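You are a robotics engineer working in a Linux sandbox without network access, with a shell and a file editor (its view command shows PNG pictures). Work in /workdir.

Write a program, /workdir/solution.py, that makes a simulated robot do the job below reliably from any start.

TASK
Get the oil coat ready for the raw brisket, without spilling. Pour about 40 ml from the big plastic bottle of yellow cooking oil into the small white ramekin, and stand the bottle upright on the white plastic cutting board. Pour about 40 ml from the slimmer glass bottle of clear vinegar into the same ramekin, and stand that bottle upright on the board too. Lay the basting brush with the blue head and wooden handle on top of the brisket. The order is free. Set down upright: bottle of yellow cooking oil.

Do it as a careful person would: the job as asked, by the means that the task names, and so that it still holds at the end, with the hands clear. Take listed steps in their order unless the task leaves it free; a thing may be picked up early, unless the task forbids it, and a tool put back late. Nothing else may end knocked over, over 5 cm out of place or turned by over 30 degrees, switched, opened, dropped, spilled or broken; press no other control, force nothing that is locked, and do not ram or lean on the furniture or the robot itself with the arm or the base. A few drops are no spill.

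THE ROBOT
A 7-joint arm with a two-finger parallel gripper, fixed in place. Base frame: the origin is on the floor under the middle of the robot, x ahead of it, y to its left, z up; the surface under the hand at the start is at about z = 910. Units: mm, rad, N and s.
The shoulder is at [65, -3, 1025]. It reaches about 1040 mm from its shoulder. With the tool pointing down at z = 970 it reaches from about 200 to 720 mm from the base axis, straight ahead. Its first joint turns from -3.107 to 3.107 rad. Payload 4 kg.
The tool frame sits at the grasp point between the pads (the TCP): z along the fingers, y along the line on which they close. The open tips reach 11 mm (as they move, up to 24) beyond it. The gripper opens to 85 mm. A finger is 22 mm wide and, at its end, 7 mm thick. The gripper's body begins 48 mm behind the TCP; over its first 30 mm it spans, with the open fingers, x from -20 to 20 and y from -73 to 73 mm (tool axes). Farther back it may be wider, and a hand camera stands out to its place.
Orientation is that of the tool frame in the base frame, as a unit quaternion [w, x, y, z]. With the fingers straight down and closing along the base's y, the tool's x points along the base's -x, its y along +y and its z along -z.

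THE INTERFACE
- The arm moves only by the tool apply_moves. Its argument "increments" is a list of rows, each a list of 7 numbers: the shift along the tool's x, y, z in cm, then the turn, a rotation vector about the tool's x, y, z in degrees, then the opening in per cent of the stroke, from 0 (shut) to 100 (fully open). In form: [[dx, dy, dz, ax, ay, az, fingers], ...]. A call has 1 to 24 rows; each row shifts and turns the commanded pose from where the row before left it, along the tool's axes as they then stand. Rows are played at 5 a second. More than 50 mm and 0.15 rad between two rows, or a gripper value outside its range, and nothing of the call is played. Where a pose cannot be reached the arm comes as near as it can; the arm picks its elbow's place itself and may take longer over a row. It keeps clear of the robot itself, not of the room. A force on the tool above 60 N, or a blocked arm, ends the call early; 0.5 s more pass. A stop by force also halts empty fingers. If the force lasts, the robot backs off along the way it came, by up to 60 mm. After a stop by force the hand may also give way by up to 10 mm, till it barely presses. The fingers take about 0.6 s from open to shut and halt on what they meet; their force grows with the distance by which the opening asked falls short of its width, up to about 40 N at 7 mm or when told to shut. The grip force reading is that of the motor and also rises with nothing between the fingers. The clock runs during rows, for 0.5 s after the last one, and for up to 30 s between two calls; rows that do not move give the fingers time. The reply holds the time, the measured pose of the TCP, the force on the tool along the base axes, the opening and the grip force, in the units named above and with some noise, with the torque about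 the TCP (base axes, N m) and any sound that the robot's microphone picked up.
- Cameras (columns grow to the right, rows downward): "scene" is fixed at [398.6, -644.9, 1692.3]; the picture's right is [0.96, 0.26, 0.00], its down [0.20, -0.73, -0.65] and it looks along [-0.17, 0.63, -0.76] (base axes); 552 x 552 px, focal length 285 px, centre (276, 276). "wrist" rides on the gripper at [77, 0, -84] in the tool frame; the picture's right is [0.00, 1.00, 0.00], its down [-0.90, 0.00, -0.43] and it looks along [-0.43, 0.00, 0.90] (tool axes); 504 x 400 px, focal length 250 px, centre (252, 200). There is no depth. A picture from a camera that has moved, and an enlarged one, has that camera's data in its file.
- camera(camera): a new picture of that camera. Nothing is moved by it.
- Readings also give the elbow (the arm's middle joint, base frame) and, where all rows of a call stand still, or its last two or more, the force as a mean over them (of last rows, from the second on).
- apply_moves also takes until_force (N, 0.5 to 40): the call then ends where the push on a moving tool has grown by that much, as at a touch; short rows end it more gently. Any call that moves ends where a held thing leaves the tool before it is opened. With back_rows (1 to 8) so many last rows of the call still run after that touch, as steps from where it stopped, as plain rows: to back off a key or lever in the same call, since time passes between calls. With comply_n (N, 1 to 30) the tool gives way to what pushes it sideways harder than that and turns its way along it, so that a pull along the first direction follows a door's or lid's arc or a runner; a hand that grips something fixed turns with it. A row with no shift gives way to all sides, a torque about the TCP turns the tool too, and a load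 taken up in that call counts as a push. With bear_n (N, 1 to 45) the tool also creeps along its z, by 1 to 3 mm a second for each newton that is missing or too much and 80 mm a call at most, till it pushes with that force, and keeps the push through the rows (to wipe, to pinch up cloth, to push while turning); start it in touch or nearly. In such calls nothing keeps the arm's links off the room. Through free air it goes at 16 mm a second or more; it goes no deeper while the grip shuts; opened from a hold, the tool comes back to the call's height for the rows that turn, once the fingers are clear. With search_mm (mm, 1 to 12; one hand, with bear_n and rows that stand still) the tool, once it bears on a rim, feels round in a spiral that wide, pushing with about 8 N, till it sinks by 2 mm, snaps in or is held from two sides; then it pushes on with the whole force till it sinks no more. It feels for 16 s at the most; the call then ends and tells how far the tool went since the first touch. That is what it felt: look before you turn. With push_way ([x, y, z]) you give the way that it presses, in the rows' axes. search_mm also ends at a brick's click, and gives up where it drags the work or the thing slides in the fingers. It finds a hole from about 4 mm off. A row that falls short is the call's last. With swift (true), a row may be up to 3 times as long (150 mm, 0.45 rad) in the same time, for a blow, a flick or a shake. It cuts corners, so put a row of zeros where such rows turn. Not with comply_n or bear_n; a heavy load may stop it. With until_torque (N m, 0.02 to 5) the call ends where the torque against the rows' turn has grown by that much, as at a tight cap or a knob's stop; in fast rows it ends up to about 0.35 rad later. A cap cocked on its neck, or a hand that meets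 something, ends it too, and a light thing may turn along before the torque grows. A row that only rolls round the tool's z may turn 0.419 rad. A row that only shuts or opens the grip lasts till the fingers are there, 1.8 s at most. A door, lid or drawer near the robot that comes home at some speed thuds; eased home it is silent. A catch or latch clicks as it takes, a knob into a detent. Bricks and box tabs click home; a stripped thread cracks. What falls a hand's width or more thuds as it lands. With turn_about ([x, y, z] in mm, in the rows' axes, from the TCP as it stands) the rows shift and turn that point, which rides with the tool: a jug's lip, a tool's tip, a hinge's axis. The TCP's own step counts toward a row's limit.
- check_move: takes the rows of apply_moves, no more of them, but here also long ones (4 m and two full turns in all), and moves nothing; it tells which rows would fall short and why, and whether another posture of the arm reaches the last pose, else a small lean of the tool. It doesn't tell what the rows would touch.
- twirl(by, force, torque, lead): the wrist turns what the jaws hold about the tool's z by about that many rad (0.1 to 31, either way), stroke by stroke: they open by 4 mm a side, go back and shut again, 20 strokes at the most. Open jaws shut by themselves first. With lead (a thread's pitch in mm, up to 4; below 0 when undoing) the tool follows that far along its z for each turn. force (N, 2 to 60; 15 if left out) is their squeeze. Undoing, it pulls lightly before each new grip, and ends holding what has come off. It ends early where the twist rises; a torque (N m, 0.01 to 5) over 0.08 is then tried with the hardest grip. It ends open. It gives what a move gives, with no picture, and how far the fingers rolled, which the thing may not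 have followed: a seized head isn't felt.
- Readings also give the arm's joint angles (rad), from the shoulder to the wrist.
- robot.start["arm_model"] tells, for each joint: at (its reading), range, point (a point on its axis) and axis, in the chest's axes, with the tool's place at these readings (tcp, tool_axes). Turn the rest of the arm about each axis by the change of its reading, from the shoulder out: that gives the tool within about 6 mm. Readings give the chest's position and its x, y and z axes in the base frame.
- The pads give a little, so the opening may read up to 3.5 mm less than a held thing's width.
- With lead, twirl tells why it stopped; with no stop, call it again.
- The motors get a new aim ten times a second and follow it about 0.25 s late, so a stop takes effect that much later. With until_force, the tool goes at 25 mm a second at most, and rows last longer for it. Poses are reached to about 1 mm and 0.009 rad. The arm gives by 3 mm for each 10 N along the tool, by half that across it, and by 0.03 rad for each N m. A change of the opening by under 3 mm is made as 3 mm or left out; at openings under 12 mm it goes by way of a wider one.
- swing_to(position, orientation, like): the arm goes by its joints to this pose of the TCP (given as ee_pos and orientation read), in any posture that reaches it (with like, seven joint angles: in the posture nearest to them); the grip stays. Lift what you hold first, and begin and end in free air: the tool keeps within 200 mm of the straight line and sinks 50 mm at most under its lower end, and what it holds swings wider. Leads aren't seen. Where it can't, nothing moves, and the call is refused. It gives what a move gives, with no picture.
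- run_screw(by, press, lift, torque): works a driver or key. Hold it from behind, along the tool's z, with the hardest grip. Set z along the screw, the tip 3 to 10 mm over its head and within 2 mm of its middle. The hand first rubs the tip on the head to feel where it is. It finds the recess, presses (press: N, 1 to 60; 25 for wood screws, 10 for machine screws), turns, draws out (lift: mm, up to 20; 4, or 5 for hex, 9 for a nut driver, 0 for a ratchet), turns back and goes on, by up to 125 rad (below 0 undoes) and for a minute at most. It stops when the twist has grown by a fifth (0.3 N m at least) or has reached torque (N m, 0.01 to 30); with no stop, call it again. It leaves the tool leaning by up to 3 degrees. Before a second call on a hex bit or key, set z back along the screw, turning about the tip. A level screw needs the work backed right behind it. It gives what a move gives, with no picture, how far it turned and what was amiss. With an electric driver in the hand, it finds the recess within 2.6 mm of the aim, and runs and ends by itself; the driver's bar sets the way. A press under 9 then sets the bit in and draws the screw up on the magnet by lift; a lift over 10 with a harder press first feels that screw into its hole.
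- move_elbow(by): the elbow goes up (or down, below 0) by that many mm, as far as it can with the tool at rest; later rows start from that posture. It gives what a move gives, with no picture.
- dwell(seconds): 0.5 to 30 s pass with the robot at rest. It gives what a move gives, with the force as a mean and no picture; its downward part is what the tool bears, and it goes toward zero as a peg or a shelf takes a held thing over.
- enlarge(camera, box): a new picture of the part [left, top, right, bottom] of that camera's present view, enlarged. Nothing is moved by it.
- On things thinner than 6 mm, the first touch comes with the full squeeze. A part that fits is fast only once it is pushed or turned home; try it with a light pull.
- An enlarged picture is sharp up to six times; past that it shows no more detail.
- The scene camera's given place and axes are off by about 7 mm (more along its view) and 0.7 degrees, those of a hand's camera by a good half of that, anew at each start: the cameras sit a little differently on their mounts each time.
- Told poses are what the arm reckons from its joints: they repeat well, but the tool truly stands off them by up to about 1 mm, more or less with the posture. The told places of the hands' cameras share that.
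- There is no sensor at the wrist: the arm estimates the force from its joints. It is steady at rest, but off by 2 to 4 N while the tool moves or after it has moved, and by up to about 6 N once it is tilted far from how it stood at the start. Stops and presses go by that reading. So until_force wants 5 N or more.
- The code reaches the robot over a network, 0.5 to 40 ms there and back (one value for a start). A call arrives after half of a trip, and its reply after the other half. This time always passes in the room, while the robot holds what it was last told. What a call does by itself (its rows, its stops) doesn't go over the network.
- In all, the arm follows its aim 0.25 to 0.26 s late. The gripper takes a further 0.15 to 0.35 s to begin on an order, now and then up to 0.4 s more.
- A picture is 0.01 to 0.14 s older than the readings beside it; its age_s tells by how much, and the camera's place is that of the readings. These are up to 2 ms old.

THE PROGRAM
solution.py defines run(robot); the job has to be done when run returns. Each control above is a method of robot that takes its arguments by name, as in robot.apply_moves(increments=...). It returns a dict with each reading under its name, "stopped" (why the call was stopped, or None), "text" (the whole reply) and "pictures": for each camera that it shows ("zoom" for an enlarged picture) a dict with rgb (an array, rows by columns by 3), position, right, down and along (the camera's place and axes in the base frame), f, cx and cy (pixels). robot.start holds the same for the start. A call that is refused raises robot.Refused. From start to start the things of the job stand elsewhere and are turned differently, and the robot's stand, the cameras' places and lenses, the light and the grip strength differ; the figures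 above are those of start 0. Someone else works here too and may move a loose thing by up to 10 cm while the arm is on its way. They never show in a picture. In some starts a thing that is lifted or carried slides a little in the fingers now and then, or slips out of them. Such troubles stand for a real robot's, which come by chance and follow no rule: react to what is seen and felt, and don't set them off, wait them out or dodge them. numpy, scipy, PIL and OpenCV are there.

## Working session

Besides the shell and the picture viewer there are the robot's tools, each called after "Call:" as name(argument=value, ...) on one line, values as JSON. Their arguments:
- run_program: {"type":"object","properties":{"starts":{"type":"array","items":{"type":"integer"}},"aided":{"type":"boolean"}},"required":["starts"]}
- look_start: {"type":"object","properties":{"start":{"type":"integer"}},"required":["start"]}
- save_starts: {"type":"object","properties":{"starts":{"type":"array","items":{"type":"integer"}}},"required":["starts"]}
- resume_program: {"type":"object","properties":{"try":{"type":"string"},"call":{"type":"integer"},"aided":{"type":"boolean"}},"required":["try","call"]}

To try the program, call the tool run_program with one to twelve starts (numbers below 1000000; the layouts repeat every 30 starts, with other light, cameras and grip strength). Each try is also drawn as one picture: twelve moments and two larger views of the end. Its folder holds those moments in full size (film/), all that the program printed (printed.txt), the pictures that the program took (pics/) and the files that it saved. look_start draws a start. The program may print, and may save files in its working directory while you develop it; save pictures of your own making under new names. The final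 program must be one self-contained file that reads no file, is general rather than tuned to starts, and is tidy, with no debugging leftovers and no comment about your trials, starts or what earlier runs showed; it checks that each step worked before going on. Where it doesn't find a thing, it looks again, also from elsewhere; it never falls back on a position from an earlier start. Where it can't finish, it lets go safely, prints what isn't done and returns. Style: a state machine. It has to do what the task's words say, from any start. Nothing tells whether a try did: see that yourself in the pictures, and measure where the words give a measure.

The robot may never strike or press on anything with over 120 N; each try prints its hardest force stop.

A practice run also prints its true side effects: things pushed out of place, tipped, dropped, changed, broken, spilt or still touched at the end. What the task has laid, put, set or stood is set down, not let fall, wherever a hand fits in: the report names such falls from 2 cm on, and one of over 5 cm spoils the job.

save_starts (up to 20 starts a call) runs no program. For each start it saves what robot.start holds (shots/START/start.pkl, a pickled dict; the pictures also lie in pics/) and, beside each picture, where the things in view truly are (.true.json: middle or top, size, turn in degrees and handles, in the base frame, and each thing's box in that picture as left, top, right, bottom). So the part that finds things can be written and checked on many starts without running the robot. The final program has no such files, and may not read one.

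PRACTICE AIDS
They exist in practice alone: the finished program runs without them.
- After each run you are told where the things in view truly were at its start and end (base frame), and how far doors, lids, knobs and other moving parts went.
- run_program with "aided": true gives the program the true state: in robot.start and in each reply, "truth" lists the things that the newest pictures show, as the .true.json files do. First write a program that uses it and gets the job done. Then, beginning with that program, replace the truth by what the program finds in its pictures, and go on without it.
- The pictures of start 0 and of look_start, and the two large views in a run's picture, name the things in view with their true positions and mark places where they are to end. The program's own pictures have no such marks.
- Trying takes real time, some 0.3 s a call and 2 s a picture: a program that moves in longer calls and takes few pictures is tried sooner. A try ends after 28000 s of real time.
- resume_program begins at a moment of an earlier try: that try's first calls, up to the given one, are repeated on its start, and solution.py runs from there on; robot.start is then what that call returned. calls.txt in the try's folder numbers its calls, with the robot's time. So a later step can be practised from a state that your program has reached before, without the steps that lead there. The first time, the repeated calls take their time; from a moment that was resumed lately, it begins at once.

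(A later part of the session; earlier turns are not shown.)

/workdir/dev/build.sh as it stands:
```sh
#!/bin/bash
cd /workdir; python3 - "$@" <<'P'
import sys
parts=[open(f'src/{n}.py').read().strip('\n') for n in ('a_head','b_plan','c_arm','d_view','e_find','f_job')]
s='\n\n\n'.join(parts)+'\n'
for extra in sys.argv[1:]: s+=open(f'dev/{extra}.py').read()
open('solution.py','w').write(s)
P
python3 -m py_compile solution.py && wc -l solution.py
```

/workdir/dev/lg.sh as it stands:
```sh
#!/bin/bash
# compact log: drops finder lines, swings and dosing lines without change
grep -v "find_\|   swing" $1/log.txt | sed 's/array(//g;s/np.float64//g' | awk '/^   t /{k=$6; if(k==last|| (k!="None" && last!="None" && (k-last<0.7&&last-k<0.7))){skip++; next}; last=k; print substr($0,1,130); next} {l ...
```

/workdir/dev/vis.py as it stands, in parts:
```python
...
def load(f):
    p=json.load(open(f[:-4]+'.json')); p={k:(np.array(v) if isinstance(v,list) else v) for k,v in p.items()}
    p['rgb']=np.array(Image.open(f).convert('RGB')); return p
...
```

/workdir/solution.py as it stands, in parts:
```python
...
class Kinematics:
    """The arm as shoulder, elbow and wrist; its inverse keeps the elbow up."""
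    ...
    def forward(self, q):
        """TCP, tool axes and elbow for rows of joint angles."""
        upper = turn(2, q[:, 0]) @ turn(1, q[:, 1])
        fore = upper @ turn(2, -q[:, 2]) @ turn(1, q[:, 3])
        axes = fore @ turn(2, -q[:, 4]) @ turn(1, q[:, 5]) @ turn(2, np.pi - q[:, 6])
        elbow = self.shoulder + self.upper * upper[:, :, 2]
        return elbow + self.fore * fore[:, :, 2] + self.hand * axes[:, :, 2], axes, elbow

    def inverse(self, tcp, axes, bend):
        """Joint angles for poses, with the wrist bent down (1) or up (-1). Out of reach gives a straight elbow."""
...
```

Call:
run_program(starts=[915,916,922,908,911,919], aided=true)

```text
start 915: the program ran to its end; ended at 448 s after 391 calls; force stops 0; side effects: none; picture: runs/036_start915/film.png
truly, at the start (base frame, mm): bottle of cooking oil middle [426.0, 161.0, 1053.0], turned 60.0 degrees; rub bowl middle [321.0, 9.0, 933.0], turned 157.0 degrees; meat board top [350.0, 490.0, 921.0], turned 90.0 degrees; bottle of vinegar middle [306.0, 176.0, 1026.0], turned -157.0 degrees; basting brush middle [500.0, 300.0, 916.0], turned 90.0 degrees; raw beef brisket middle [485.0, -221.0, 932.0]; plastic board middle [350.0, 490.0, 915.0], turned 90.0 degrees; head of the pepper mill middle [0.0, 750.0, 1053.0], turned to -0.0 degrees (shut 0.0, open 3600.0)
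truly, at the end (base frame, mm): bottle of cooking oil middle [305.0, 389.0, 1064.0], turned 100.0 degrees; rub bowl middle [321.0, 9.0, 933.0], turned 157.0 degrees; meat board top [350.0, 490.0, 921.0], turned 90.0 degrees; bottle of vinegar middle [421.0, 622.0, 1037.0], turned -178.0 degrees; basting brush middle [492.0, -238.0, 959.0], turned -24.0 degrees; raw beef brisket middle [485.0, -221.0, 932.0]; salt dial middle [499.0, -42.0, 1066.0], turned to 0.0 degrees (shut -90.0, open 120.0)
truly, parts that move: head of the pepper mill turns from 0 (shut) to 3600 (open) degrees: -0 at the start, -0 to -0 on the way, -0 at the end; salt dial turns from -90 (shut) to 120 (open) degrees: 0 at the start, 0 to 0 on the way, 0 at the end; kitchen scale tare button slides from 0 (shut) to 2 (open) mm: -0 at the start, -0 to -0 on the way, -0 at the end; dial turns from 0 (shut) to 355 (open) degrees: 0 at the start, 0 to 0 on the way, 0 at the end
poured 40 ml of oil
poured 42 ml of vinegar
The job is done.

start 916: the program ran to its end; ended at 406 s after 355 calls; force stops 0; side effects: none; picture: runs/036_start916/film.png
truly, at the start (base frame, mm): bottle of cooking oil middle [426.0, 211.0, 1053.0], turned 60.0 degrees; rub bowl middle [304.0, 69.0, 933.0], turned -75.0 degrees; meat board top [350.0, 540.0, 921.0], turned 90.0 degrees; bottle of vinegar middle [340.0, 313.0, 1026.0], turned 90.0 degrees; basting brush middle [521.0, 454.0, 916.0], turned -90.0 degrees; raw beef brisket middle [485.0, -171.0, 932.0]; salt dial middle [499.0, 9.0, 1066.0], turned to 0.0 degrees (shut -90.0, open 120.0); salt canister middle [500.0, 10.0, 989.0], turned 90.0 degrees; green oil cap middle [417.0, 82.0, 916.0], turned 90.0 degrees; grey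 baking sheet middle [467.0, -178.0, 919.0], turned 89.0 degrees; pepper lid middle [698.0, -34.0, 1039.0], turned 55.0 degrees; used paper towel middle [561.0, 114.0, 923.0], its own corners [[516.0, 200.0, 911.0], [504.0, 121.0, 938.0], [614.0, 112.0, 936.0], [631.0, 152.0, 910.0]], 61% lying open; jar of black pepper middle [698.0, -34.0, 977.0], turned 55.0 degrees; paper towel on the roll middle [741.0, 143.0, 1066.0], its own corners [[817.0, 180.0, 930.0], [837.0, 159.0, 1200.0], [693.0, 198.0, 1201.0], [693.0, 199.0, 930.0]], 5% lying open; roll of paper towels middle [742.0, 170.0, 1069.0], turned 90.0 degrees
truly, at the end (base frame, mm): bottle of cooking oil middle [350.0, 648.0, 1064.0], turned 70.0 degrees; rub bowl middle [304.0, 69.0, 933.0], turned -75.0 degrees; meat board top [350.0, 540.0, 921.0], turned 90.0 degrees; bottle of vinegar middle [283.0, 408.0, 1037.0], turned 91.0 degrees; basting brush middle [490.0, -178.0, 958.0], turned -24.0 degrees; raw beef brisket middle [485.0, -171.0, 932.0]; salt dial middle [499.0, 9.0, 1066.0], turned to 0.0 degrees (shut -90.0, open 120.0)
truly, parts that move: salt dial turns from -90 (shut) to 120 (open) degrees: 0 at the start, 0 to 0 on the way, 0 at the end; kitchen scale tare button slides from 0 (shut) to 2 (open) mm: -0 at the start, -0 to -0 on the way, -0 at the end; dial turns from 0 (shut) to 355 (open) degrees: 0 at the start, 0 to 0 on the way, 0 at the end; head of the pepper mill turns from 0 (shut) to 3600 (open) degrees: -0 at the start, -0 to -0 on the way, -0 at the end
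poured 40 ml of oil
poured 41 ml of vinegar
The job is done.

start 922: the program ran to its end; ended at 431 s after 384 calls; force stops 0; side effects: none; picture: runs/036_start922/film.png
truly, at the start (base frame, mm): bottle of cooking oil middle [426.0, 211.0, 1053.0], turned 60.0 degrees; rub bowl middle [330.0, 100.0, 933.0], turned 90.0 degrees; meat board top [350.0, 540.0, 921.0], turned 90.0 degrees; bottle of vinegar middle [294.0, 253.0, 1026.0], turned 17.0 degrees; basting brush middle [500.0, 350.0, 916.0], turned 90.0 degrees; raw beef brisket middle [485.0, -171.0, 932.0]; salt dial middle [499.0, 8.0, 1066.0], turned to 0.0 degrees (shut -90.0, open 120.0); salt canister middle [500.0, 10.0, 989.0], turned 90.0 degrees; green oil cap middle [417.0, 82.0, 916.0], turned 90.0 degrees; used paper towel middle [561.0, 113.0, 923.0], its own corners [[516.0, 199.0, 911.0], [504.0, 121.0, 938.0], [614.0, 111.0, 936.0], [631.0, 152.0, 910.0]], 61% lying open; pepper lid middle [697.0, -34.0, 1039.0], turned 55.0 degrees; paper towel on the roll middle [741.0, 142.0, 1066.0], its own corners [[817.0, 179.0, 930.0], [837.0, 158.0, 1200.0], [693.0, 198.0, 1201.0], [693.0, 198.0, 930.0]], 5% lying open; roll of paper towels middle [742.0, 170.0, 1069.0], turned 90.0 degrees; grey baking sheet middle [467.0, -178.0, 919.0], turned 89.0 degrees; paper towel on the roll middle [761.0, 183.0, 1067.0], its own corners [[694.0, 199.0, 930.0], [693.0, 198.0, 1201.0], [752.0, 115.0, 1204.0], [747.0, 114.0, 933.0]], 3% lying open; jar of black pepper middle [697.0, -34.0, 977.0], turned 55.0 degrees
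truly, at the end (base frame, mm): bottle of cooking oil middle [307.0, 434.0, 1064.0], turned 100.0 degrees; rub bowl middle [330.0, 100.0, 933.0], turned 90.0 degrees; meat board top [350.0, 540.0, 921.0], turned 90.0 degrees; bottle of vinegar middle [416.0, 669.0, 1037.0], turned -15.0 degrees; basting brush middle [492.0, -185.0, 958.0], turned -22.0 degrees; raw beef brisket middle [485.0, -171.0, 932.0]; salt dial middle [499.0, 8.0, 1066.0], turned to 0.0 degrees (shut -90.0, open 120.0)
truly, parts that move: salt dial turns from -90 (shut) to 120 (open) degrees: 0 at the start, 0 to 0 on the way, 0 at the end; kitchen scale tare button slides from 0 (shut) to 2 (open) mm: -0 at the start, -0 to -0 on the way, -0 at the end; dial turns from 0 (shut) to 355 (open) degrees: 0 at the start, 0 to 0 on the way, 0 at the end; head of the pepper mill turns from 0 (shut) to 3600 (open) degrees: -0 at the start, -0 to -0 on the way, -0 at the end
poured 40 ml of oil
poured 39 ml of vinegar
The job is done.

start 908: the program ran to its end; ended at 496 s after 423 calls; force stops 0; side effects: none; picture: runs/036_start908/film.png
truly, at the start (base frame, mm): bottle of cooking oil middle [426.0, 211.0, 1053.0], turned 60.0 degrees; rub bowl middle [326.0, 47.0, 933.0], turned 84.0 degrees; meat board top [350.0, 540.0, 921.0], turned 90.0 degrees; bottle of vinegar middle [340.0, 313.0, 1026.0], turned 90.0 degrees; basting brush middle [500.0, 350.0, 916.0], turned 90.0 degrees; raw beef brisket middle [485.0, -171.0, 932.0]; salt dial middle [499.0, 9.0, 1066.0], turned to 0.0 degrees (shut -90.0, open 120.0); salt canister middle [500.0, 10.0, 989.0], turned 90.0 degrees; green oil cap middle [417.0, 82.0, 916.0], turned 90.0 degrees; used paper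 towel middle [561.0, 114.0, 923.0], its own corners [[516.0, 200.0, 911.0], [504.0, 121.0, 938.0], [614.0, 112.0, 936.0], [631.0, 152.0, 910.0]], 61% lying open; pepper lid middle [698.0, -34.0, 1039.0], turned 55.0 degrees; grey baking sheet middle [467.0, -178.0, 919.0], turned 89.0 degrees; paper towel on the roll middle [741.0, 143.0, 1066.0], its own corners [[817.0, 180.0, 930.0], [837.0, 159.0, 1200.0], [693.0, 198.0, 1201.0], [693.0, 199.0, 930.0]], 5% lying open; roll of paper towels middle [742.0, 170.0, 1069.0], turned 90.0 degrees; jar of black pepper middle [698.0, -34.0, 977.0], turned 55.0 degrees; paper towel on the roll middle [761.0, 184.0, 1067.0], its own corners [[694.0, 199.0, 930.0], [693.0, 198.0, 1201.0], [752.0, 115.0, 1204.0], [747.0, 114.0, 933.0]], 3% lying open
truly, at the end (base frame, mm): bottle of cooking oil middle [348.0, 655.0, 1064.0], turned 70.0 degrees; rub bowl middle [326.0, 47.0, 933.0], turned 84.0 degrees; meat board top [350.0, 540.0, 921.0], turned 90.0 degrees; bottle of vinegar middle [280.0, 538.0, 1037.0], turned 90.0 degrees; basting brush middle [488.0, -179.0, 958.0], turned -22.0 degrees; raw beef brisket middle [485.0, -171.0, 932.0]; salt dial middle [499.0, 9.0, 1066.0], turned to 0.0 degrees (shut -90.0, open 120.0); salt canister middle [500.0, 10.0, 989.0], turned 90.0 degrees
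truly, parts that move: salt dial turns from -90 (shut) to 120 (open) degrees: 0 at the start, 0 to 0 on the way, 0 at the end; kitchen scale tare button slides from 0 (shut) to 2 (open) mm: -0 at the start, -0 to -0 on the way, -0 at the end; dial turns from 0 (shut) to 355 (open) degrees: 0 at the start, 0 to 0 on the way, 0 at the end; head of the pepper mill turns from 0 (shut) to 3600 (open) degrees: -0 at the start, -0 to -0 on the way, -0 at the end
GRASP: the held thing left the fingers
poured 42 ml of oil
poured 41 ml of vinegar
The job is done.

start 911: the program ran to its end; ended at 392 s after 355 calls; force stops 0; side effects: none; picture: runs/036_start911/film.png
truly, at the start (base frame, mm): bottle of cooking oil middle [393.0, -291.0, 1053.0], turned -144.0 degrees; rub bowl middle [273.0, -218.0, 933.0], turned 36.0 degrees; meat board top [594.0, 28.0, 921.0], turned 45.0 degrees; bottle of vinegar middle [387.0, -118.0, 1026.0], turned -119.0 degrees; basting brush middle [566.0, -212.0, 916.0], turned 45.0 degrees; raw beef brisket middle [187.0, -570.0, 932.0]; plastic board middle [594.0, 28.0, 915.0], turned 45.0 degrees; green oil cap middle [317.0, -343.0, 916.0], turned 45.0 degrees
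truly, at the end (base frame, mm): bottle of cooking oil middle [665.0, 96.0, 1064.0], turned -136.0 degrees; rub bowl middle [273.0, -218.0, 933.0], turned 36.0 degrees; meat board top [594.0, 28.0, 921.0], turned 45.0 degrees; bottle of vinegar middle [496.0, 35.0, 1037.0], turned -105.0 degrees; basting brush middle [194.0, -579.0, 958.0], turned -82.0 degrees; raw beef brisket middle [187.0, -570.0, 932.0]; head of the pepper mill middle [530.0, 460.0, 1053.0], turned to -0.0 degrees (shut 0.0, open 3600.0)
truly, parts that move: salt dial turns from -90 (shut) to 120 (open) degrees: 0 at the start, 0 to 0 on the way, 0 at the end; head of the pepper mill turns from 0 (shut) to 3600 (open) degrees: -0 at the start, -0 to -0 on the way, -0 at the end; kitchen scale tare button slides from 0 (shut) to 2 (open) mm: -0 at the start, -0 to -0 on the way, -0 at the end; dial turns from 0 (shut) to 355 (open) degrees: 0 at the start, 0 to 0 on the way, 0 at the end; corner drawer slides from 0 (shut) to 425 (open) mm: 0 at the start, 0 to 0 on the way, 0 at the end
poured 39 ml of oil
poured 43 ml of vinegar
The job is done.

start 919: the program ran to its end; ended at 562 s after 458 calls; force stops 0; side effects: none; picture: runs/036_start919/film.png
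truly, at the start (base frame, mm): bottle of cooking oil middle [444.0, 133.0, 1053.0], turned -173.0 degrees; rub bowl middle [432.0, -5.0, 933.0], turned -171.0 degrees; bottle of vinegar middle [411.0, 254.0, 1026.0], turned -92.0 degrees; basting brush middle [600.0, 300.0, 916.0], turned 90.0 degrees; raw beef brisket middle [585.0, -221.0, 932.0]; plastic board middle [450.0, 490.0, 915.0], turned 90.0 degrees
truly, at the end (base frame, mm): bottle of cooking oil middle [494.0, 545.0, 1064.0], turned -154.0 degrees; rub bowl middle [432.0, -5.0, 933.0], turned -171.0 degrees; meat board top [450.0, 490.0, 921.0], turned 90.0 degrees; bottle of vinegar middle [382.0, 422.0, 1037.0], turned -58.0 degrees; basting brush middle [592.0, -236.0, 957.0], turned -21.0 degrees; raw beef brisket middle [585.0, -221.0, 932.0]
truly, parts that move: salt dial turns from -90 (shut) to 120 (open) degrees: 0 at the start, 0 to 0 on the way, 0 at the end; kitchen scale tare button slides from 0 (shut) to 2 (open) mm: -0 at the start, -0 to -0 on the way, -0 at the end; dial turns from 0 (shut) to 355 (open) degrees: 0 at the start, 0 to 0 on the way, 0 at the end; head of the pepper mill turns from 0 (shut) to 3600 (open) degrees: -0 at the start, -0 to -0 on the way, -0 at the end; corner drawer slides from 0 (shut) to 425 (open) mm: 0 at the start, 0 to 0 on the way, 0 at the end
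GRASP: the held thing left the fingers
poured 41 ml of oil
poured 41 ml of vinegar
PICK_BRUSH: the held thing left the fingers
The job is done.
```

```bash
cd /workdir && cat > dev/t50.py <<'P'
import sys,pickle,numpy as np
exec(open('solution.py').read().split('# ---- dev logging')[0])
for run in sys.argv[1:]:
    E,model,chest=pickle.load(open(run+'/elbow.pkl','rb')); kin=Kinematics({'arm_model':model,'chest position':chest}); worst={}
    for e in E:
        if e['t']<15: continue
        q=kin.inverse(e['tcp'][None],e['axes'][None],np.sign(e['q'][5])); d=np.linalg.norm(kin.forward(q)[2][0]-e['elbow'])
        w=worst.setdefault(e['state'],[0,0,0]); 
        if d>w[0]: w[:2]=round(d),e['t']
        w[2]=max(w[2],round(abs(e['q'][2]),2))
    print(run,worst)
P
python3 dev/t50.py runs/036_*; for s in 908 919; do dev/lg.sh runs/036_start$s | grep -v "   Q " | grep -B12 -A6 '!!' | head -60; done
```

```text
runs/036_start908 {'survey': [10, 479.1, np.float64(0.34)], 'grasp': [34, 312.8, np.float64(0.15)], 'recover': [20, 97.4, np.float64(0.15)], 'pour': [14, 250.4, np.float64(0.22)], 'stand': [18, 419.6, np.float64(0.08)], 'pick_brush': [13, 438.1, np.float64(0.06)], 'lay_brush': [6, 445.5, np.float64(0.1)]}
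runs/036_start911 {'survey': [10, 19.7, np.float64(0.32)], 'grasp': [16, 236.7, np.float64(0.28)], 'stand': [14, 225.9, np.float64(0.28)], 'pour': [8, 194.3, np.float64(0.08)], 'pick_brush': [13, 315.9, np.float64(0.09)], 'lay_brush': [6, 341.8, np.float64(0.04)]}
runs/036_start915 {'survey': [11, 20.8, np.float64(0.3)], 'grasp': [11, 78.4, np.float64(0.27)], 'stand': [14, 360.9, np.float64(0.13)], 'pour': [14, 261.3, np.float64(0.22)], 'pick_brush': [13, 386.3, np.float64(0.05)], 'lay_brush': [6, 396.3, np.float64(0.08)]}
runs/036_start916 {'survey': [11, 389.6, np.float64(0.28)], 'grasp': [35, 212.7, np.float64(0.14)], 'pour': [22, 146.8, np.float64(0.27)], 'stand': [11, 174.1, np.float64(0.06)], 'pick_brush': [6, 337.9, np.float64(0.05)], 'lay_brush': [8, 366.4, np.float64(0.14)]}
runs/036_start919 {'survey': [11, 541.1, np.float64(0.36)], 'grasp': [77, 78.7, np.float64(0.34)], 'recover': [77, 80.8, np.float64(0.34)], 'stand': [15, 385.5, np.float64(0.14)], 'pour': [18, 358.8, np.float64(0.14)], 'pick_brush': [13, 414.2, np.float64(0.06)], 'lay_brush': [6, 505.7, np.float64(0.09)]}
runs/036_start922 {'survey': [10, 412.0, np.float64(0.29)], 'grasp': [21, 122.2, np.float64(0.24)], 'stand': [18, 336.7, np.float64(0.12)], 'pour': [53, 175.0, np.float64(0.28)], 'pick_brush': [13, 369.2, np.float64(0.06)], 'lay_brush': [6, 380.8, np.float64(0.08)]}
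   errors ('board', [-2.4,  0.3])) ('ramekin', [-2.3,  1. ])) ('oil', [-2.7, -1.1])) ('vinegar', [-2.5, -0.5])) ('brush', [-3.,  1.])) brisket ([ 487. , -172.8,    2.8]), (955.0)) laid False
== choose 39.4 cpu 16
   pour az [-50.   0.] 1 100.0 gap [16.3] legs 4 cpu 0.4
   grip oil -0.0 70.0 least 4.0 cpu 1.3
== grasp 39.4 cpu 33
   ring [0.  0.1 1. ] 0.67 vs truth [ 0. -2. -1.]
   ring [-2.2  1.1 -0. ] 0.48 vs truth [ 0. -1. -1.]
   ring [-0.3 -0.  -0. ] 0.68 vs truth [ 0.  -1.5  2. ]
   touch [ 424.6  210.4 1128.4] [ 0.2  1.5 -0.7]
   touch [ 424.5  210.9 1123.7] [ 1.3  0.6 -3.1]
   touch [ 424.4  210.9 1123.3] [ 0.1  1.2 -2.5]
   fingers 0 gap 82.3 tcp [ 424.2  210.8 1123.5] t 94.2
!! grasp Lost('the held thing left the fingers') 96.1
== recover 96.1 cpu 33
   fingers 100 gap 84.8 tcp [ 424.   210.4 1153.7] t 97.4
== survey 102.9 cpu 33
   mount [-1.7  4.4 -1.9] [-3.7 -3.6  2.8] 0.8
   errors ('board', [-2.9,  1. ])) ('ramekin', [-2. ,  1.2])) ('oil', [-2.3,  0.4])) ('vinegar', [-2.5, -0.5])) ('brush', [-3.,  1.])) brisket ([ 487.7, -172.8,    2.8]), (955.0)) laid False
== choose 146.3 cpu 46
== survey 0.0 cpu 1
   mount [-0.1  0.4 -3.7] [-0.2 -0.7 -0.5] 0.81
   errors ('board', [1.5, 1.2])) ('ramekin', [ 1.3, -1.1])) ('oil', [-0.1, -1.6])) ('vinegar', [1.5, 1. ])) ('brush', [2., 0.])) brisket ([ 589.3, -227. ,    2.8]), (953.0)) laid False cpu 1
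== choose 36.4 cpu 13
   grip oil -0.0 None least 4.0 cpu 0.7
   grip oil -0.0 None least 4.0 cpu 0.6
   stand [497.5 544.2 921. ] 25.0 legs 2 cpu 0.6
   grip oil 45.0 5.0 least 4.0 cpu 0.6
== grasp 36.4 cpu 30
   ring [ 0.  -0.1  3.1] 0.58 vs truth [0.  1.5 2.8]
   ring [ 0.   0.6 -1.5] 0.63 vs truth [0.  2.1 1.4]
   fingers 0 gap 29.1 tcp [ 439.   131.1 1199.1] t 77.1
!! grasp Lost('the held thing left the fingers') 78.7
== recover 78.7 cpu 30
   fingers 100 gap 85.1 tcp [ 439.   130.2 1226.8] t 80.8
== survey 86.2 cpu 30
   mount [-0.4 -0.1 -0.3] [ 1.9 -0.2  0.4] 0.86
   errors ('board', [-0.4, -0.8])) ('ramekin', [ 0.6, -1.1])) ('oil', [-0.1, -1.3])) ('vinegar', [ 1.5, -1.5])) ('brush', [-1., -3.])) brisket ([ 587.5, -226.2,    2.8]), (953.0)) laid False
== choose 124.8 cpu 43
--
   hold ring [90.1  0.  -2. ] like 0.90/0.90 upright [-0. -0.] bias [0.1 1.  2.1] gap 64.6 tilt 52.22 true ([-10.7,  -0.2,  -3. ]), 52) t 368.0
   stand [382.6 425.7 921. ] 110.0 legs 1 cpu 0.6
   hold ring [89.5 -0.8 -3.6] like 0.75/0.75 upright [1.  0.5] bias [0.1 1.  2.1] gap 63.7 tilt 1.23 true ([-11.4,  -0.5,  -4.7]), 0) t 376.5
   touch [ 382.1  427.6 1049.7] [ 2.6  0.  -2.8]
   fingers 100.0 gap 85.1 tcp [ 381.9  427.4 1049.8] t 383.4
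   TRUTH bottle of vinegar [ 383.  423. 1066.] -> [ 382.  422. 1037.] tilt 0 at 388.3
   ring [ 0.  -1.4 -2.9] 0.62 vs truth [0.  0.4 0.3]
== choose 388.3 cpu 86
== pick_brush 388.3 cpu 86
   brush grip ([598.3, 277. , 933. ]), [0.0, 0.0, -1.0]) cpu 0.4
   touch [600.9 278.4 933.4] [0.9 0.  1.4]
   fingers 0 gap 16.6 tcp [601.  278.7 935.5] t 411.4
!! pick_brush Lost('the held thing left the fingers') 414.2
== recover 414.2 cpu 87
   fingers 100 gap 84.8 tcp [ 587.   271.9 1065.2] t 415.9
== survey 419.2 cpu 87
   TRUTH basting brush [600. 300. 916.] -> [600. 307. 922.] tilt 174 at 422.4
   mount [ 0.5 -0.2 -2.9] [ 0.8 -0.1 -0.4] 0.85
   errors ('board', [1. , 0.6])) ('ramekin', [ 1.1, -1.3])) ('oil', [3.5, 4.7])) ('vinegar', [3. , 0.5])) ('brush', [2., 2.])) brisket ([ 589. , -227.3,    2.8]), (953.0)) laid False cpu 14.
```

```bash
cd /workdir && dev/build.sh && awk 'length>120' solution.py | wc -l; (timeout 560 python3 dev/plantest.py $(seq 30 59) > dev/p1.txt 2>&1 &  timeout 560 python3 dev/plantest.py $(seq 60 89) > dev/p2.txt 2>&1; wait); cat dev/p1.txt dev/p2.txt | wc -l; cat dev/p1.txt dev/p2.txt | grep -i "OPEN\|NO\|Error\|State" | cut -c1-260; cat dev/p1.txt dev/p2.txt | grep -o "d[0-9]*\]" | sort | uniq -c | sort -k2.2n
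```

```text
1863 solution.py
0
60
      1 d0]
      2 d8]
      8 d7]
      9 d1]
     23 d6]
     36 d2]
     50 d5]
     53 d3]
     82 d4]
```

Call:
run_program(starts=[1208,1212,1213,1215,1216,1218,1219,1222,1223,1224,1226,1229])

```text
start 1208: the program ran to its end; ended at 355 s after 329 calls; force stops 0; side effects: none; picture: runs/037_start1208/film.png
truly, at the start (base frame, mm): bottle of cooking oil middle [426.0, 211.0, 1053.0], turned 60.0 degrees; rub bowl middle [326.0, 47.0, 933.0], turned 84.0 degrees; meat board top [350.0, 540.0, 921.0], turned 90.0 degrees; bottle of vinegar middle [340.0, 313.0, 1026.0], turned 90.0 degrees; basting brush middle [500.0, 350.0, 916.0], turned 90.0 degrees; raw beef brisket middle [485.0, -171.0, 932.0]; salt dial middle [499.0, 9.0, 1066.0], turned to 0.0 degrees (shut -90.0, open 120.0); salt canister middle [500.0, 10.0, 989.0], turned 90.0 degrees; green oil cap middle [417.0, 82.0, 916.0], turned 90.0 degrees; used paper towel middle [561.0, 114.0, 923.0], its own corners [[516.0, 200.0, 911.0], [504.0, 121.0, 938.0], [614.0, 112.0, 936.0], [631.0, 152.0, 910.0]], 61% lying open; pepper lid middle [698.0, -34.0, 1039.0], turned 55.0 degrees; paper towel on the roll middle [741.0, 143.0, 1066.0], its own corners [[817.0, 180.0, 930.0], [837.0, 159.0, 1200.0], [693.0, 198.0, 1201.0], [693.0, 199.0, 930.0]], 5% lying open; grey baking sheet middle [467.0, -178.0, 919.0], turned 89.0 degrees; roll of paper towels middle [742.0, 170.0, 1069.0], turned 90.0 degrees; jar of black pepper middle [698.0, -34.0, 977.0], turned 55.0 degrees; paper towel on the roll middle [761.0, 184.0, 1067.0], its own corners [[694.0, 199.0, 930.0], [693.0, 198.0, 1201.0], [752.0, 115.0, 1204.0], [747.0, 114.0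, 933.0]], 3% lying open
truly, at the end (base frame, mm): bottle of cooking oil middle [354.0, 655.0, 1064.0], turned 63.0 degrees; rub bowl middle [326.0, 47.0, 933.0], turned 84.0 degrees; meat board top [350.0, 540.0, 921.0], turned 90.0 degrees; bottle of vinegar middle [285.0, 480.0, 1037.0], turned 119.0 degrees; basting brush middle [487.0, -174.0, 958.0], turned -22.0 degrees; raw beef brisket middle [485.0, -171.0, 932.0]; salt dial middle [499.0, 9.0, 1066.0], turned to 0.0 degrees (shut -90.0, open 120.0)
truly, parts that move: salt dial turns from -90 (shut) to 120 (open) degrees: 0 at the start, 0 to 0 on the way, 0 at the end; utensil drawer slides from 0 (shut) to 385 (open) mm: 0 at the start, 0 to 0 on the way, 0 at the end; kitchen scale tare button slides from 0 (shut) to 2 (open) mm: -0 at the start, -0 to -0 on the way, -0 at the end; dial turns from 0 (shut) to 355 (open) degrees: 0 at the start, 0 to 0 on the way, 0 at the end; head of the pepper mill turns from 0 (shut) to 3600 (open) degrees: -0 at the start, -0 to -0 on the way, -0 at the end
poured 39 ml of oil
poured 41 ml of vinegar
The job is done.

start 1212: the program ran to its end; ended at 572 s after 462 calls; force stops 0; side effects: none; picture: runs/037_start1212/film.png
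truly, at the start (base frame, mm): bottle of cooking oil middle [576.0, 161.0, 1053.0], turned 60.0 degrees; rub bowl middle [445.0, 70.0, 933.0], turned 95.0 degrees; meat board top [500.0, 490.0, 921.0], turned 90.0 degrees; bottle of vinegar middle [444.0, 220.0, 1026.0], turned -138.0 degrees; basting brush middle [650.0, 300.0, 916.0], turned 90.0 degrees; raw beef brisket middle [635.0, -221.0, 932.0]; plastic board middle [500.0, 490.0, 915.0], turned 90.0 degrees
truly, at the end (base frame, mm): bottle of cooking oil middle [458.0, 601.0, 1064.0], turned 70.0 degrees; rub bowl middle [445.0, 70.0, 933.0], turned 95.0 degrees; meat board top [500.0, 490.0, 921.0], turned 90.0 degrees; bottle of vinegar middle [436.0, 425.0, 1037.0], turned -120.0 degrees; basting brush middle [638.0, -228.0, 958.0], turned -20.0 degrees; raw beef brisket middle [635.0, -221.0, 932.0]
truly, parts that move: salt dial turns from -90 (shut) to 120 (open) degrees: 0 at the start, 0 to 0 on the way, 0 at the end; kitchen scale tare button slides from 0 (shut) to 2 (open) mm: -0 at the start, -0 to -0 on the way, -0 at the end; head of the pepper mill turns from 0 (shut) to 3600 (open) degrees: -0 at the start, -0 to -0 on the way, -0 at the end; dial turns from 0 (shut) to 355 (open) degrees: 0 at the start, 0 to 0 on the way, 0 at the end; corner drawer slides from 0 (shut) to 425 (open) mm: 0 at the start, 0 to 0 on the way, 0 at the end
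GRASP: the oil did not come up with the hand
poured 42 ml of oil
GRASP: the vinegar did not come up with the hand
poured 40 ml of vinegar
The job is done.

start 1213: the program ran to its end; ended at 339 s after 316 calls; force stops 0; side effects: none; picture: runs/037_start1213/film.png
truly, at the start (base frame, mm): bottle of cooking oil middle [576.0, 261.0, 1053.0], turned 60.0 degrees; rub bowl middle [447.0, 127.0, 933.0], turned -173.0 degrees; meat board top [500.0, 590.0, 921.0], turned 90.0 degrees; bottle of vinegar middle [446.0, 314.0, 1026.0], turned 15.0 degrees; basting brush middle [650.0, 400.0, 916.0], turned 90.0 degrees; raw beef brisket middle [635.0, -121.0, 932.0]
truly, at the end (base frame, mm): bottle of cooking oil middle [501.0, 707.0, 1064.0], turned 68.0 degrees; rub bowl middle [447.0, 127.0, 933.0], turned -173.0 degrees; meat board top [500.0, 590.0, 921.0], turned 90.0 degrees; bottle of vinegar middle [431.0, 464.0, 1037.0], turned 20.0 degrees; basting brush middle [639.0, -128.0, 958.0], turned -21.0 degrees; raw beef brisket middle [635.0, -121.0, 932.0]
truly, parts that move: salt dial turns from -90 (shut) to 120 (open) degrees: 0 at the start, 0 to 0 on the way, 0 at the end; kitchen scale tare button slides from 0 (shut) to 2 (open) mm: -0 at the start, -0 to -0 on the way, -0 at the end; head of the pepper mill turns from 0 (shut) to 3600 (open) degrees: -0 at the start, -0 to -0 on the way, -0 at the end; dial turns from 0 (shut) to 355 (open) degrees: 0 at the start, 0 to 0 on the way, 0 at the end; utensil drawer slides from 0 (shut) to 385 (open) mm: 0 at the start, 0 to 0 on the way, 0 at the end
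poured 41 ml of oil
poured 38 ml of vinegar
The job is done.

start 1215: the program ran to its end; ended at 443 s after 403 calls; force stops 0; side effects: none; picture: runs/037_start1215/film.png
truly, at the start (base frame, mm): bottle of cooking oil middle [426.0, 161.0, 1053.0], turned 60.0 degrees; rub bowl middle [321.0, 9.0, 933.0], turned 157.0 degrees; meat board top [350.0, 490.0, 921.0], turned 90.0 degrees; bottle of vinegar middle [306.0, 176.0, 1026.0], turned -157.0 degrees; basting brush middle [500.0, 300.0, 916.0], turned 90.0 degrees; raw beef brisket middle [485.0, -221.0, 932.0]; salt dial middle [499.0, -41.0, 1066.0], turned to 0.0 degrees (shut -90.0, open 120.0); green oil cap middle [417.0, 32.0, 916.0], turned 90.0 degrees; salt canister middle [500.0, -40.0, 989.0], turned 90.0 degrees; used paper towel middle [561.0, 64.0, 923.0], its own corners [[516.0, 150.0, 911.0], [504.0, 71.0, 938.0], [614.0, 62.0, 936.0], [631.0, 102.0, 910.0]], 61% lying open; roll of paper towels middle [742.0, 120.0, 1069.0], turned 90.0 degrees; paper towel on the roll middle [741.0, 93.0, 1066.0], its own corners [[817.0, 130.0, 930.0], [837.0, 109.0, 1200.0], [693.0, 148.0, 1201.0], [693.0, 149.0, 930.0]], 5% lying open; plastic board middle [350.0, 490.0, 915.0], turned 90.0 degrees; paper towel on the roll middle [761.0, 134.0, 1067.0], its own corners [[694.0, 149.0, 930.0], [693.0, 148.0, 1201.0], [752.0, 65.0, 1204.0], [747.0, 64.0, 933.0]], 3% lying open; pepper lid middle [698.0, -84.0, 1039.0], turned 55.0 degrees
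truly, at the end (base frame, mm): bottle of cooking oil middle [305.0, 392.0, 1064.0], turned 100.0 degrees; rub bowl middle [321.0, 9.0, 933.0], turned 157.0 degrees; meat board top [350.0, 490.0, 921.0], turned 90.0 degrees; bottle of vinegar middle [352.0, 615.0, 1037.0], turned -176.0 degrees; basting brush middle [487.0, -224.0, 958.0], turned -22.0 degrees; raw beef brisket middle [485.0, -221.0, 932.0]; salt dial middle [499.0, -41.0, 1066.0], turned to 0.0 degrees (shut -90.0, open 120.0)
truly, parts that move: salt dial turns from -90 (shut) to 120 (open) degrees: 0 at the start, 0 to 0 on the way, 0 at the end; kitchen scale tare button slides from 0 (shut) to 2 (open) mm: -0 at the start, -0 to -0 on the way, -0 at the end; head of the pepper mill turns from 0 (shut) to 3600 (open) degrees: -0 at the start, -0 to -0 on the way, -0 at the end; dial turns from 0 (shut) to 355 (open) degrees: 0 at the start, 0 to 0 on the way, 0 at the end
poured 42 ml of oil
poured 40 ml of vinegar
The job is done.

start 1216: the program ran to its end; ended at 416 s after 346 calls; force stops 0; side effects: none; picture: runs/037_start1216/film.png
truly, at the start (base frame, mm): bottle of cooking oil middle [426.0, 211.0, 1053.0], turned 60.0 degrees; rub bowl middle [304.0, 69.0, 933.0], turned -75.0 degrees; meat board top [350.0, 540.0, 921.0], turned 90.0 degrees; bottle of vinegar middle [340.0, 313.0, 1026.0], turned 90.0 degrees; basting brush middle [521.0, 454.0, 916.0], turned -90.0 degrees; raw beef brisket middle [485.0, -171.0, 932.0]; salt dial middle [499.0, 9.0, 1066.0], turned to 0.0 degrees (shut -90.0, open 120.0); salt canister middle [500.0, 10.0, 989.0], turned 90.0 degrees; green oil cap middle [417.0, 82.0, 916.0], turned 90.0 degrees;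 used paper towel middle [561.0, 114.0, 923.0], its own corners [[516.0, 200.0, 911.0], [504.0, 121.0, 938.0], [614.0, 112.0, 936.0], [631.0, 152.0, 910.0]], 61% lying open; pepper lid middle [698.0, -34.0, 1039.0], turned 55.0 degrees; grey baking sheet middle [467.0, -178.0, 919.0], turned 89.0 degrees; paper towel on the roll middle [741.0, 143.0, 1066.0], its own corners [[817.0, 180.0, 930.0], [837.0, 159.0, 1200.0], [693.0, 198.0, 1201.0], [693.0, 199.0, 930.0]], 5% lying open; roll of paper towels middle [742.0, 170.0, 1069.0], turned 90.0 degrees; jar of black pepper middle [698.0, -34.0, 977.0], turned 55.0 degrees; paper towel on the roll middle [761.0, 184.0, 1067.0], its own corners [[694.0, 199.0, 930.0], [693.0, 198.0, 1201.0], [752.0, 115.0, 1204.0], [747.0, 114.0, 933.0]], 3% lying open
truly, at the end (base frame, mm): bottle of cooking oil middle [353.0, 649.0, 1064.0], turned 70.0 degrees; rub bowl middle [304.0, 69.0, 933.0], turned -75.0 degrees; meat board top [350.0, 540.0, 921.0], turned 90.0 degrees; bottle of vinegar middle [284.0, 411.0, 1037.0], turned 95.0 degrees; basting brush middle [488.0, -175.0, 958.0], turned -22.0 degrees; raw beef brisket middle [485.0, -171.0, 932.0]; salt dial middle [499.0, 9.0, 1066.0], turned to 0.0 degrees (shut -90.0, open 120.0)
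truly, parts that move: salt dial turns from -90 (shut) to 120 (open) degrees: 0 at the start, 0 to 0 on the way, 0 at the end; kitchen scale tare button slides from 0 (shut) to 2 (open) mm: -0 at the start, -0 to -0 on the way, -0 at the end; head of the pepper mill turns from 0 (shut) to 3600 (open) degrees: -0 at the start, -0 to -0 on the way, -0 at the end; dial turns from 0 (shut) to 355 (open) degrees: 0 at the start, 0 to 0 on the way, 0 at the end
poured 41 ml of oil
poured 38 ml of vinegar
The job is done.

start 1218: the program ran to its end; ended at 348 s after 318 calls; force stops 0; side effects: none; picture: runs/037_start1218/film.png
truly, at the start (base frame, mm): bottle of cooking oil middle [526.0, 211.0, 1053.0], turned 60.0 degrees; rub bowl middle [440.0, 55.0, 933.0], turned -1.0 degrees; meat board top [450.0, 540.0, 921.0], turned 90.0 degrees; bottle of vinegar middle [440.0, 313.0, 1026.0], turned 90.0 degrees; basting brush middle [600.0, 350.0, 916.0], turned 90.0 degrees; raw beef brisket middle [585.0, -171.0, 932.0]; green oil cap middle [517.0, 82.0, 916.0], turned 90.0 degrees; salt dial middle [599.0, 9.0, 1066.0], turned to 0.0 degrees (shut -90.0, open 120.0); salt canister middle [600.0, 10.0, 989.0], turned 90.0 degrees; plastic board middle [450.0, 540.0, 915.0], turned 90.0 degrees; used paper towel middle [661.0, 114.0, 923.0], its own corners [[616.0, 200.0, 911.0], [604.0, 121.0, 938.0], [714.0, 112.0, 936.0], [731.0, 152.0, 910.0]], 61% lying open
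truly, at the end (base frame, mm): bottle of cooking oil middle [487.0, 601.0, 1064.0], turned 116.0 degrees; rub bowl middle [440.0, 55.0, 933.0], turned -1.0 degrees; meat board top [450.0, 540.0, 921.0], turned 90.0 degrees; bottle of vinegar middle [379.0, 664.0, 1037.0], turned 140.0 degrees; basting brush middle [587.0, -175.0, 958.0], turned -21.0 degrees; raw beef brisket middle [585.0, -171.0, 932.0]
truly, parts that move: salt dial turns from -90 (shut) to 120 (open) degrees: 0 at the start, 0 to 0 on the way, 0 at the end; utensil drawer slides from 0 (shut) to 385 (open) mm: 0 at the start, 0 to 0 on the way, 0 at the end; head of the pepper mill turns from 0 (shut) to 3600 (open) degrees: -0 at the start, -0 to -0 on the way, -0 at the end; kitchen scale tare button slides from 0 (shut) to 2 (open) mm: -0 at the start, -0 to -0 on the way, -0 at the end; dial turns from 0 (shut) to 355 (open) degrees: 0 at the start, 0 to 0 on the way, 0 at the end
poured 41 ml of oil
poured 40 ml of vinegar
The job is done.

start 1219: the program ran to its end; ended at 372 s after 343 calls; force stops 0; side effects: none; picture: runs/037_start1219/film.png
truly, at the start (base frame, mm): bottle of cooking oil middle [444.0, 133.0, 1053.0], turned -173.0 degrees; rub bowl middle [432.0, -5.0, 933.0], turned -171.0 degrees; meat board top [450.0, 490.0, 921.0], turned 90.0 degrees; bottle of vinegar middle [411.0, 254.0, 1026.0], turned -92.0 degrees; basting brush middle [600.0, 300.0, 916.0], turned 90.0 degrees; raw beef brisket middle [585.0, -221.0, 932.0]; salt dial middle [599.0, -42.0, 1066.0], turned to 0.0 degrees (shut -90.0, open 120.0); salt canister middle [600.0, -40.0, 989.0], turned 90.0 degrees; green oil cap middle [517.0, 32.0, 916.0], turned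 90.0 degrees; used paper towel middle [661.0, 63.0, 923.0], its own corners [[616.0, 149.0, 911.0], [604.0, 71.0, 938.0], [714.0, 61.0, 936.0], [731.0, 102.0, 910.0]], 61% lying open; grey baking sheet middle [567.0, -228.0, 919.0], turned 89.0 degrees
truly, at the end (base frame, mm): bottle of cooking oil middle [499.0, 545.0, 1064.0], turned -155.0 degrees; rub bowl middle [432.0, -5.0, 933.0], turned -171.0 degrees; meat board top [450.0, 490.0, 921.0], turned 90.0 degrees; bottle of vinegar middle [386.0, 427.0, 1037.0], turned -62.0 degrees; basting brush middle [587.0, -227.0, 958.0], turned -19.0 degrees; raw beef brisket middle [585.0, -221.0, 932.0]
truly, parts that move: salt dial turns from -90 (shut) to 120 (open) degrees: 0 at the start, 0 to 0 on the way, 0 at the end; head of the pepper mill turns from 0 (shut) to 3600 (open) degrees: -0 at the start, -0 to -0 on the way, -0 at the end; kitchen scale tare button slides from 0 (shut) to 2 (open) mm: -0 at the start, -0 to -0 on the way, -0 at the end; dial turns from 0 (shut) to 355 (open) degrees: 0 at the start, 0 to 0 on the way, 0 at the end; utensil drawer slides from 0 (shut) to 385 (open) mm: 0 at the start, 0 to 0 on the way, 0 at the end; corner drawer slides from 0 (shut) to 425 (open) mm: 0 at the start, 0 to 0 on the way, 0 at the end
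poured 36 ml of oil
poured 40 ml of vinegar
The job is done.

start 1222: the program ran to its end; ended at 457 s after 400 calls; force stops 0; side effects: none; picture: runs/037_start1222/film.png
truly, at the start (base frame, mm): bottle of cooking oil middle [426.0, 211.0, 1053.0], turned 60.0 degrees; rub bowl middle [330.0, 100.0, 933.0], turned 90.0 degrees; meat board top [350.0, 540.0, 921.0], turned 90.0 degrees; bottle of vinegar middle [294.0, 253.0, 1026.0], turned 17.0 degrees; basting brush middle [500.0, 350.0, 916.0], turned 90.0 degrees; raw beef brisket middle [485.0, -171.0, 932.0]; plastic board middle [350.0, 540.0, 915.0], turned 90.0 degrees; green oil cap middle [417.0, 82.0, 916.0], turned 90.0 degrees
truly, at the end (base frame, mm): bottle of cooking oil middle [350.0, 654.0, 1064.0], turned 125.0 degrees; rub bowl middle [330.0, 100.0, 933.0], turned 90.0 degrees; meat board top [350.0, 540.0, 921.0], turned 90.0 degrees; bottle of vinegar middle [286.0, 538.0, 1037.0], turned -10.0 degrees; basting brush middle [488.0, -179.0, 958.0], turned -21.0 degrees; raw beef brisket middle [485.0, -171.0, 932.0]; salt dial middle [499.0, 8.0, 1066.0], turned to 0.0 degrees (shut -90.0, open 120.0)
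truly, parts that move: salt dial turns from -90 (shut) to 120 (open) degrees: 0 at the start, 0 to 0 on the way, 0 at the end; kitchen scale tare button slides from 0 (shut) to 2 (open) mm: -0 at the start, -0 to -0 on the way, -0 at the end; head of the pepper mill turns from 0 (shut) to 3600 (open) degrees: -0 at the start, -0 to -0 on the way, -0 at the end; dial turns from 0 (shut) to 355 (open) degrees: 0 at the start, 0 to 0 on the way, 0 at the end
poured 40 ml of oil
poured 43 ml of vinegar
The job is done.

start 1223: the program ran to its end; ended at 346 s after 346 calls; force stops 0; side effects: none; picture: runs/037_start1223/film.png
truly, at the start (base frame, mm): bottle of cooking oil middle [526.0, 211.0, 1053.0], turned 60.0 degrees; rub bowl middle [409.0, 46.0, 933.0], turned 128.0 degrees; meat board top [450.0, 540.0, 921.0], turned 90.0 degrees; bottle of vinegar middle [390.0, 278.0, 1026.0], turned 82.0 degrees; basting brush middle [600.0, 350.0, 916.0], turned 90.0 degrees; raw beef brisket middle [585.0, -171.0, 932.0]; salt dial middle [599.0, 8.0, 1066.0], turned to 0.0 degrees (shut -90.0, open 120.0); green oil cap middle [517.0, 82.0, 916.0], turned 90.0 degrees; salt canister middle [600.0, 10.0, 989.0], turned 90.0 degrees; used paper towel middle [661.0, 113.0, 923.0], its own corners [[616.0, 199.0, 911.0], [604.0, 121.0, 938.0], [714.0, 111.0, 936.0], [731.0, 152.0, 910.0]], 61% lying open
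truly, at the end (base frame, mm): bottle of cooking oil middle [451.0, 586.0, 1064.0], turned 120.0 degrees; rub bowl middle [409.0, 46.0, 933.0], turned 129.0 degrees; meat board top [450.0, 540.0, 921.0], turned 90.0 degrees; bottle of vinegar middle [382.0, 407.0, 1037.0], turned 82.0 degrees; basting brush middle [587.0, -176.0, 958.0], turned -19.0 degrees; raw beef brisket middle [585.0, -171.0, 932.0]
truly, parts that move: salt dial turns from -90 (shut) to 120 (open) degrees: 0 at the start, 0 to 0 on the way, 0 at the end; utensil drawer slides from 0 (shut) to 385 (open) mm: 0 at the start, 0 to 0 on the way, 0 at the end; kitchen scale tare button slides from 0 (shut) to 2 (open) mm: -0 at the start, -0 to -0 on the way, -0 at the end; head of the pepper mill turns from 0 (shut) to 3600 (open) degrees: -0 at the start, -0 to -0 on the way, -0 at the end; dial turns from 0 (shut) to 355 (open) degrees: 0 at the start, 0 to 0 on the way, 0 at the end
poured 41 ml of oil
poured 38 ml of vinegar
The job is done.

start 1224: the program ran to its end; ended at 334 s after 321 calls; force stops 0; side effects: none; picture: runs/037_start1224/film.png
truly, at the start (base frame, mm): bottle of cooking oil middle [476.0, 161.0, 1053.0], turned 60.0 degrees; rub bowl middle [380.0, 50.0, 933.0], turned 90.0 degrees; meat board top [400.0, 490.0, 921.0], turned 90.0 degrees; bottle of vinegar middle [360.0, 214.0, 1026.0], turned 87.0 degrees; basting brush middle [550.0, 300.0, 916.0], turned 90.0 degrees; raw beef brisket middle [535.0, -221.0, 932.0]; salt dial middle [549.0, -42.0, 1066.0], turned to 0.0 degrees (shut -90.0, open 120.0); green oil cap middle [467.0, 32.0, 916.0], turned 90.0 degrees; salt canister middle [550.0, -40.0, 989.0], turned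 90.0 degrees; used paper towel middle [611.0, 63.0, 923.0], its own corners [[566.0, 149.0, 911.0], [554.0, 71.0, 938.0], [664.0, 61.0, 936.0], [681.0, 102.0, 910.0]], 61% lying open
truly, at the end (base frame, mm): bottle of cooking oil middle [394.0, 603.0, 1064.0], turned 120.0 degrees; rub bowl middle [380.0, 50.0, 933.0], turned 90.0 degrees; meat board top [400.0, 490.0, 921.0], turned 90.0 degrees; bottle of vinegar middle [332.0, 423.0, 1037.0], turned 112.0 degrees; basting brush middle [538.0, -225.0, 958.0], turned -21.0 degrees; raw beef brisket middle [535.0, -221.0, 932.0]
truly, parts that move: salt dial turns from -90 (shut) to 120 (open) degrees: 0 at the start, 0 to 0 on the way, 0 at the end; head of the pepper mill turns from 0 (shut) to 3600 (open) degrees: -0 at the start, -0 to -0 on the way, -0 at the end; kitchen scale tare button slides from 0 (shut) to 2 (open) mm: -0 at the start, -0 to -0 on the way, -0 at the end; dial turns from 0 (shut) to 355 (open) degrees: 0 at the start, 0 to 0 on the way, 0 at the end; corner drawer slides from 0 (shut) to 425 (open) mm: 0 at the start, 0 to 0 on the way, 0 at the end
poured 41 ml of oil
poured 41 ml of vinegar
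The job is done.

start 1226: the program ran to its end; ended at 356 s after 345 calls; force stops 0; side effects: none; picture: runs/037_start1226/film.png
truly, at the start (base frame, mm): bottle of cooking oil middle [521.0, -223.0, 1053.0], turned 15.0 degrees; rub bowl middle [312.0, -294.0, 933.0], turned 137.0 degrees; meat board top [700.0, 63.0, 921.0], turned 45.0 degrees; bottle of vinegar middle [461.0, -96.0, 1026.0], turned -99.0 degrees; basting brush middle [672.0, -177.0, 916.0], turned 45.0 degrees; raw beef brisket middle [293.0, -534.0, 932.0]; salt dial middle [429.0, -418.0, 1066.0], turned to 0.0 degrees (shut -90.0, open 120.0); salt canister middle [431.0, -417.0, 989.0], turned 45.0 degrees; green oil cap middle [423.0, -308.0, 916.0], turned 45.0 degrees; grey baking sheet middle [275.0, -527.0, 919.0], turned 44.0 degrees
truly, at the end (base frame, mm): bottle of cooking oil middle [781.0, 124.0, 1064.0], turned -51.0 degrees; rub bowl middle [312.0, -294.0, 933.0], turned 137.0 degrees; meat board top [700.0, 63.0, 921.0], turned 45.0 degrees; bottle of vinegar middle [607.0, 64.0, 1037.0], turned -79.0 degrees; basting brush middle [290.0, -549.0, 958.0], turned -69.0 degrees; raw beef brisket middle [293.0, -534.0, 932.0]
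truly, parts that move: salt dial turns from -90 (shut) to 120 (open) degrees: 0 at the start, 0 to 0 on the way, 0 at the end; head of the pepper mill turns from 0 (shut) to 3600 (open) degrees: -0 at the start, -0 to -0 on the way, -0 at the end; dial turns from 0 (shut) to 355 (open) degrees: 0 at the start, 0 to 0 on the way, 0 at the end; kitchen scale tare button slides from 0 (shut) to 2 (open) mm: -0 at the start, -0 to -0 on the way, -0 at the end; utensil drawer slides from 0 (shut) to 385 (open) mm: 0 at the start, 0 to 0 on the way, 0 at the end; corner drawer slides from 0 (shut) to 425 (open) mm: 0 at the start, 0 to 0 on the way, 0 at the end
poured 39 ml of oil
poured 39 ml of vinegar
The job is done.

start 1229: the program ran to its end; ended at 590 s after 451 calls; force stops 0; side effects: none; picture: runs/037_start1229/film.png
truly, at the start (base frame, mm): bottle of cooking oil middle [526.0, 211.0, 1053.0], turned 60.0 degrees; rub bowl middle [430.0, 100.0, 933.0], turned 90.0 degrees; meat board top [450.0, 540.0, 921.0], turned 90.0 degrees; bottle of vinegar middle [386.0, 253.0, 1026.0], turned -88.0 degrees; basting brush middle [600.0, 350.0, 916.0], turned 90.0 degrees; raw beef brisket middle [585.0, -171.0, 932.0]; green oil cap middle [517.0, 82.0, 916.0], turned 90.0 degrees; salt dial middle [599.0, 9.0, 1066.0], turned to 0.0 degrees (shut -90.0, open 120.0); salt canister middle [600.0, 10.0, 989.0], turned 90.0 degrees; plastic board middle [450.0, 540.0, 915.0], turned 90.0 degrees
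truly, at the end (base frame, mm): bottle of cooking oil middle [480.0, 588.0, 1064.0], turned 110.0 degrees; rub bowl middle [430.0, 100.0, 933.0], turned 90.0 degrees; meat board top [450.0, 540.0, 921.0], turned 90.0 degrees; bottle of vinegar middle [382.0, 472.0, 1037.0], turned -73.0 degrees; basting brush middle [587.0, -177.0, 958.0], turned -19.0 degrees; raw beef brisket middle [585.0, -171.0, 932.0]
truly, parts that move: salt dial turns from -90 (shut) to 120 (open) degrees: 0 at the start, 0 to 0 on the way, 0 at the end; utensil drawer slides from 0 (shut) to 385 (open) mm: 0 at the start, 0 to 0 on the way, 0 at the end; corner drawer slides from 0 (shut) to 425 (open) mm: 0 at the start, 0 to 0 on the way, 0 at the end; head of the pepper mill turns from 0 (shut) to 3600 (open) degrees: -0 at the start, -0 to -0 on the way, -0 at the end
poured 37 ml of oil
STAND: the held thing left the fingers
poured 40 ml of vinegar
PICK_BRUSH: the held thing left the fingers
PICK_BRUSH: the held thing left the fingers
The job is done.
```

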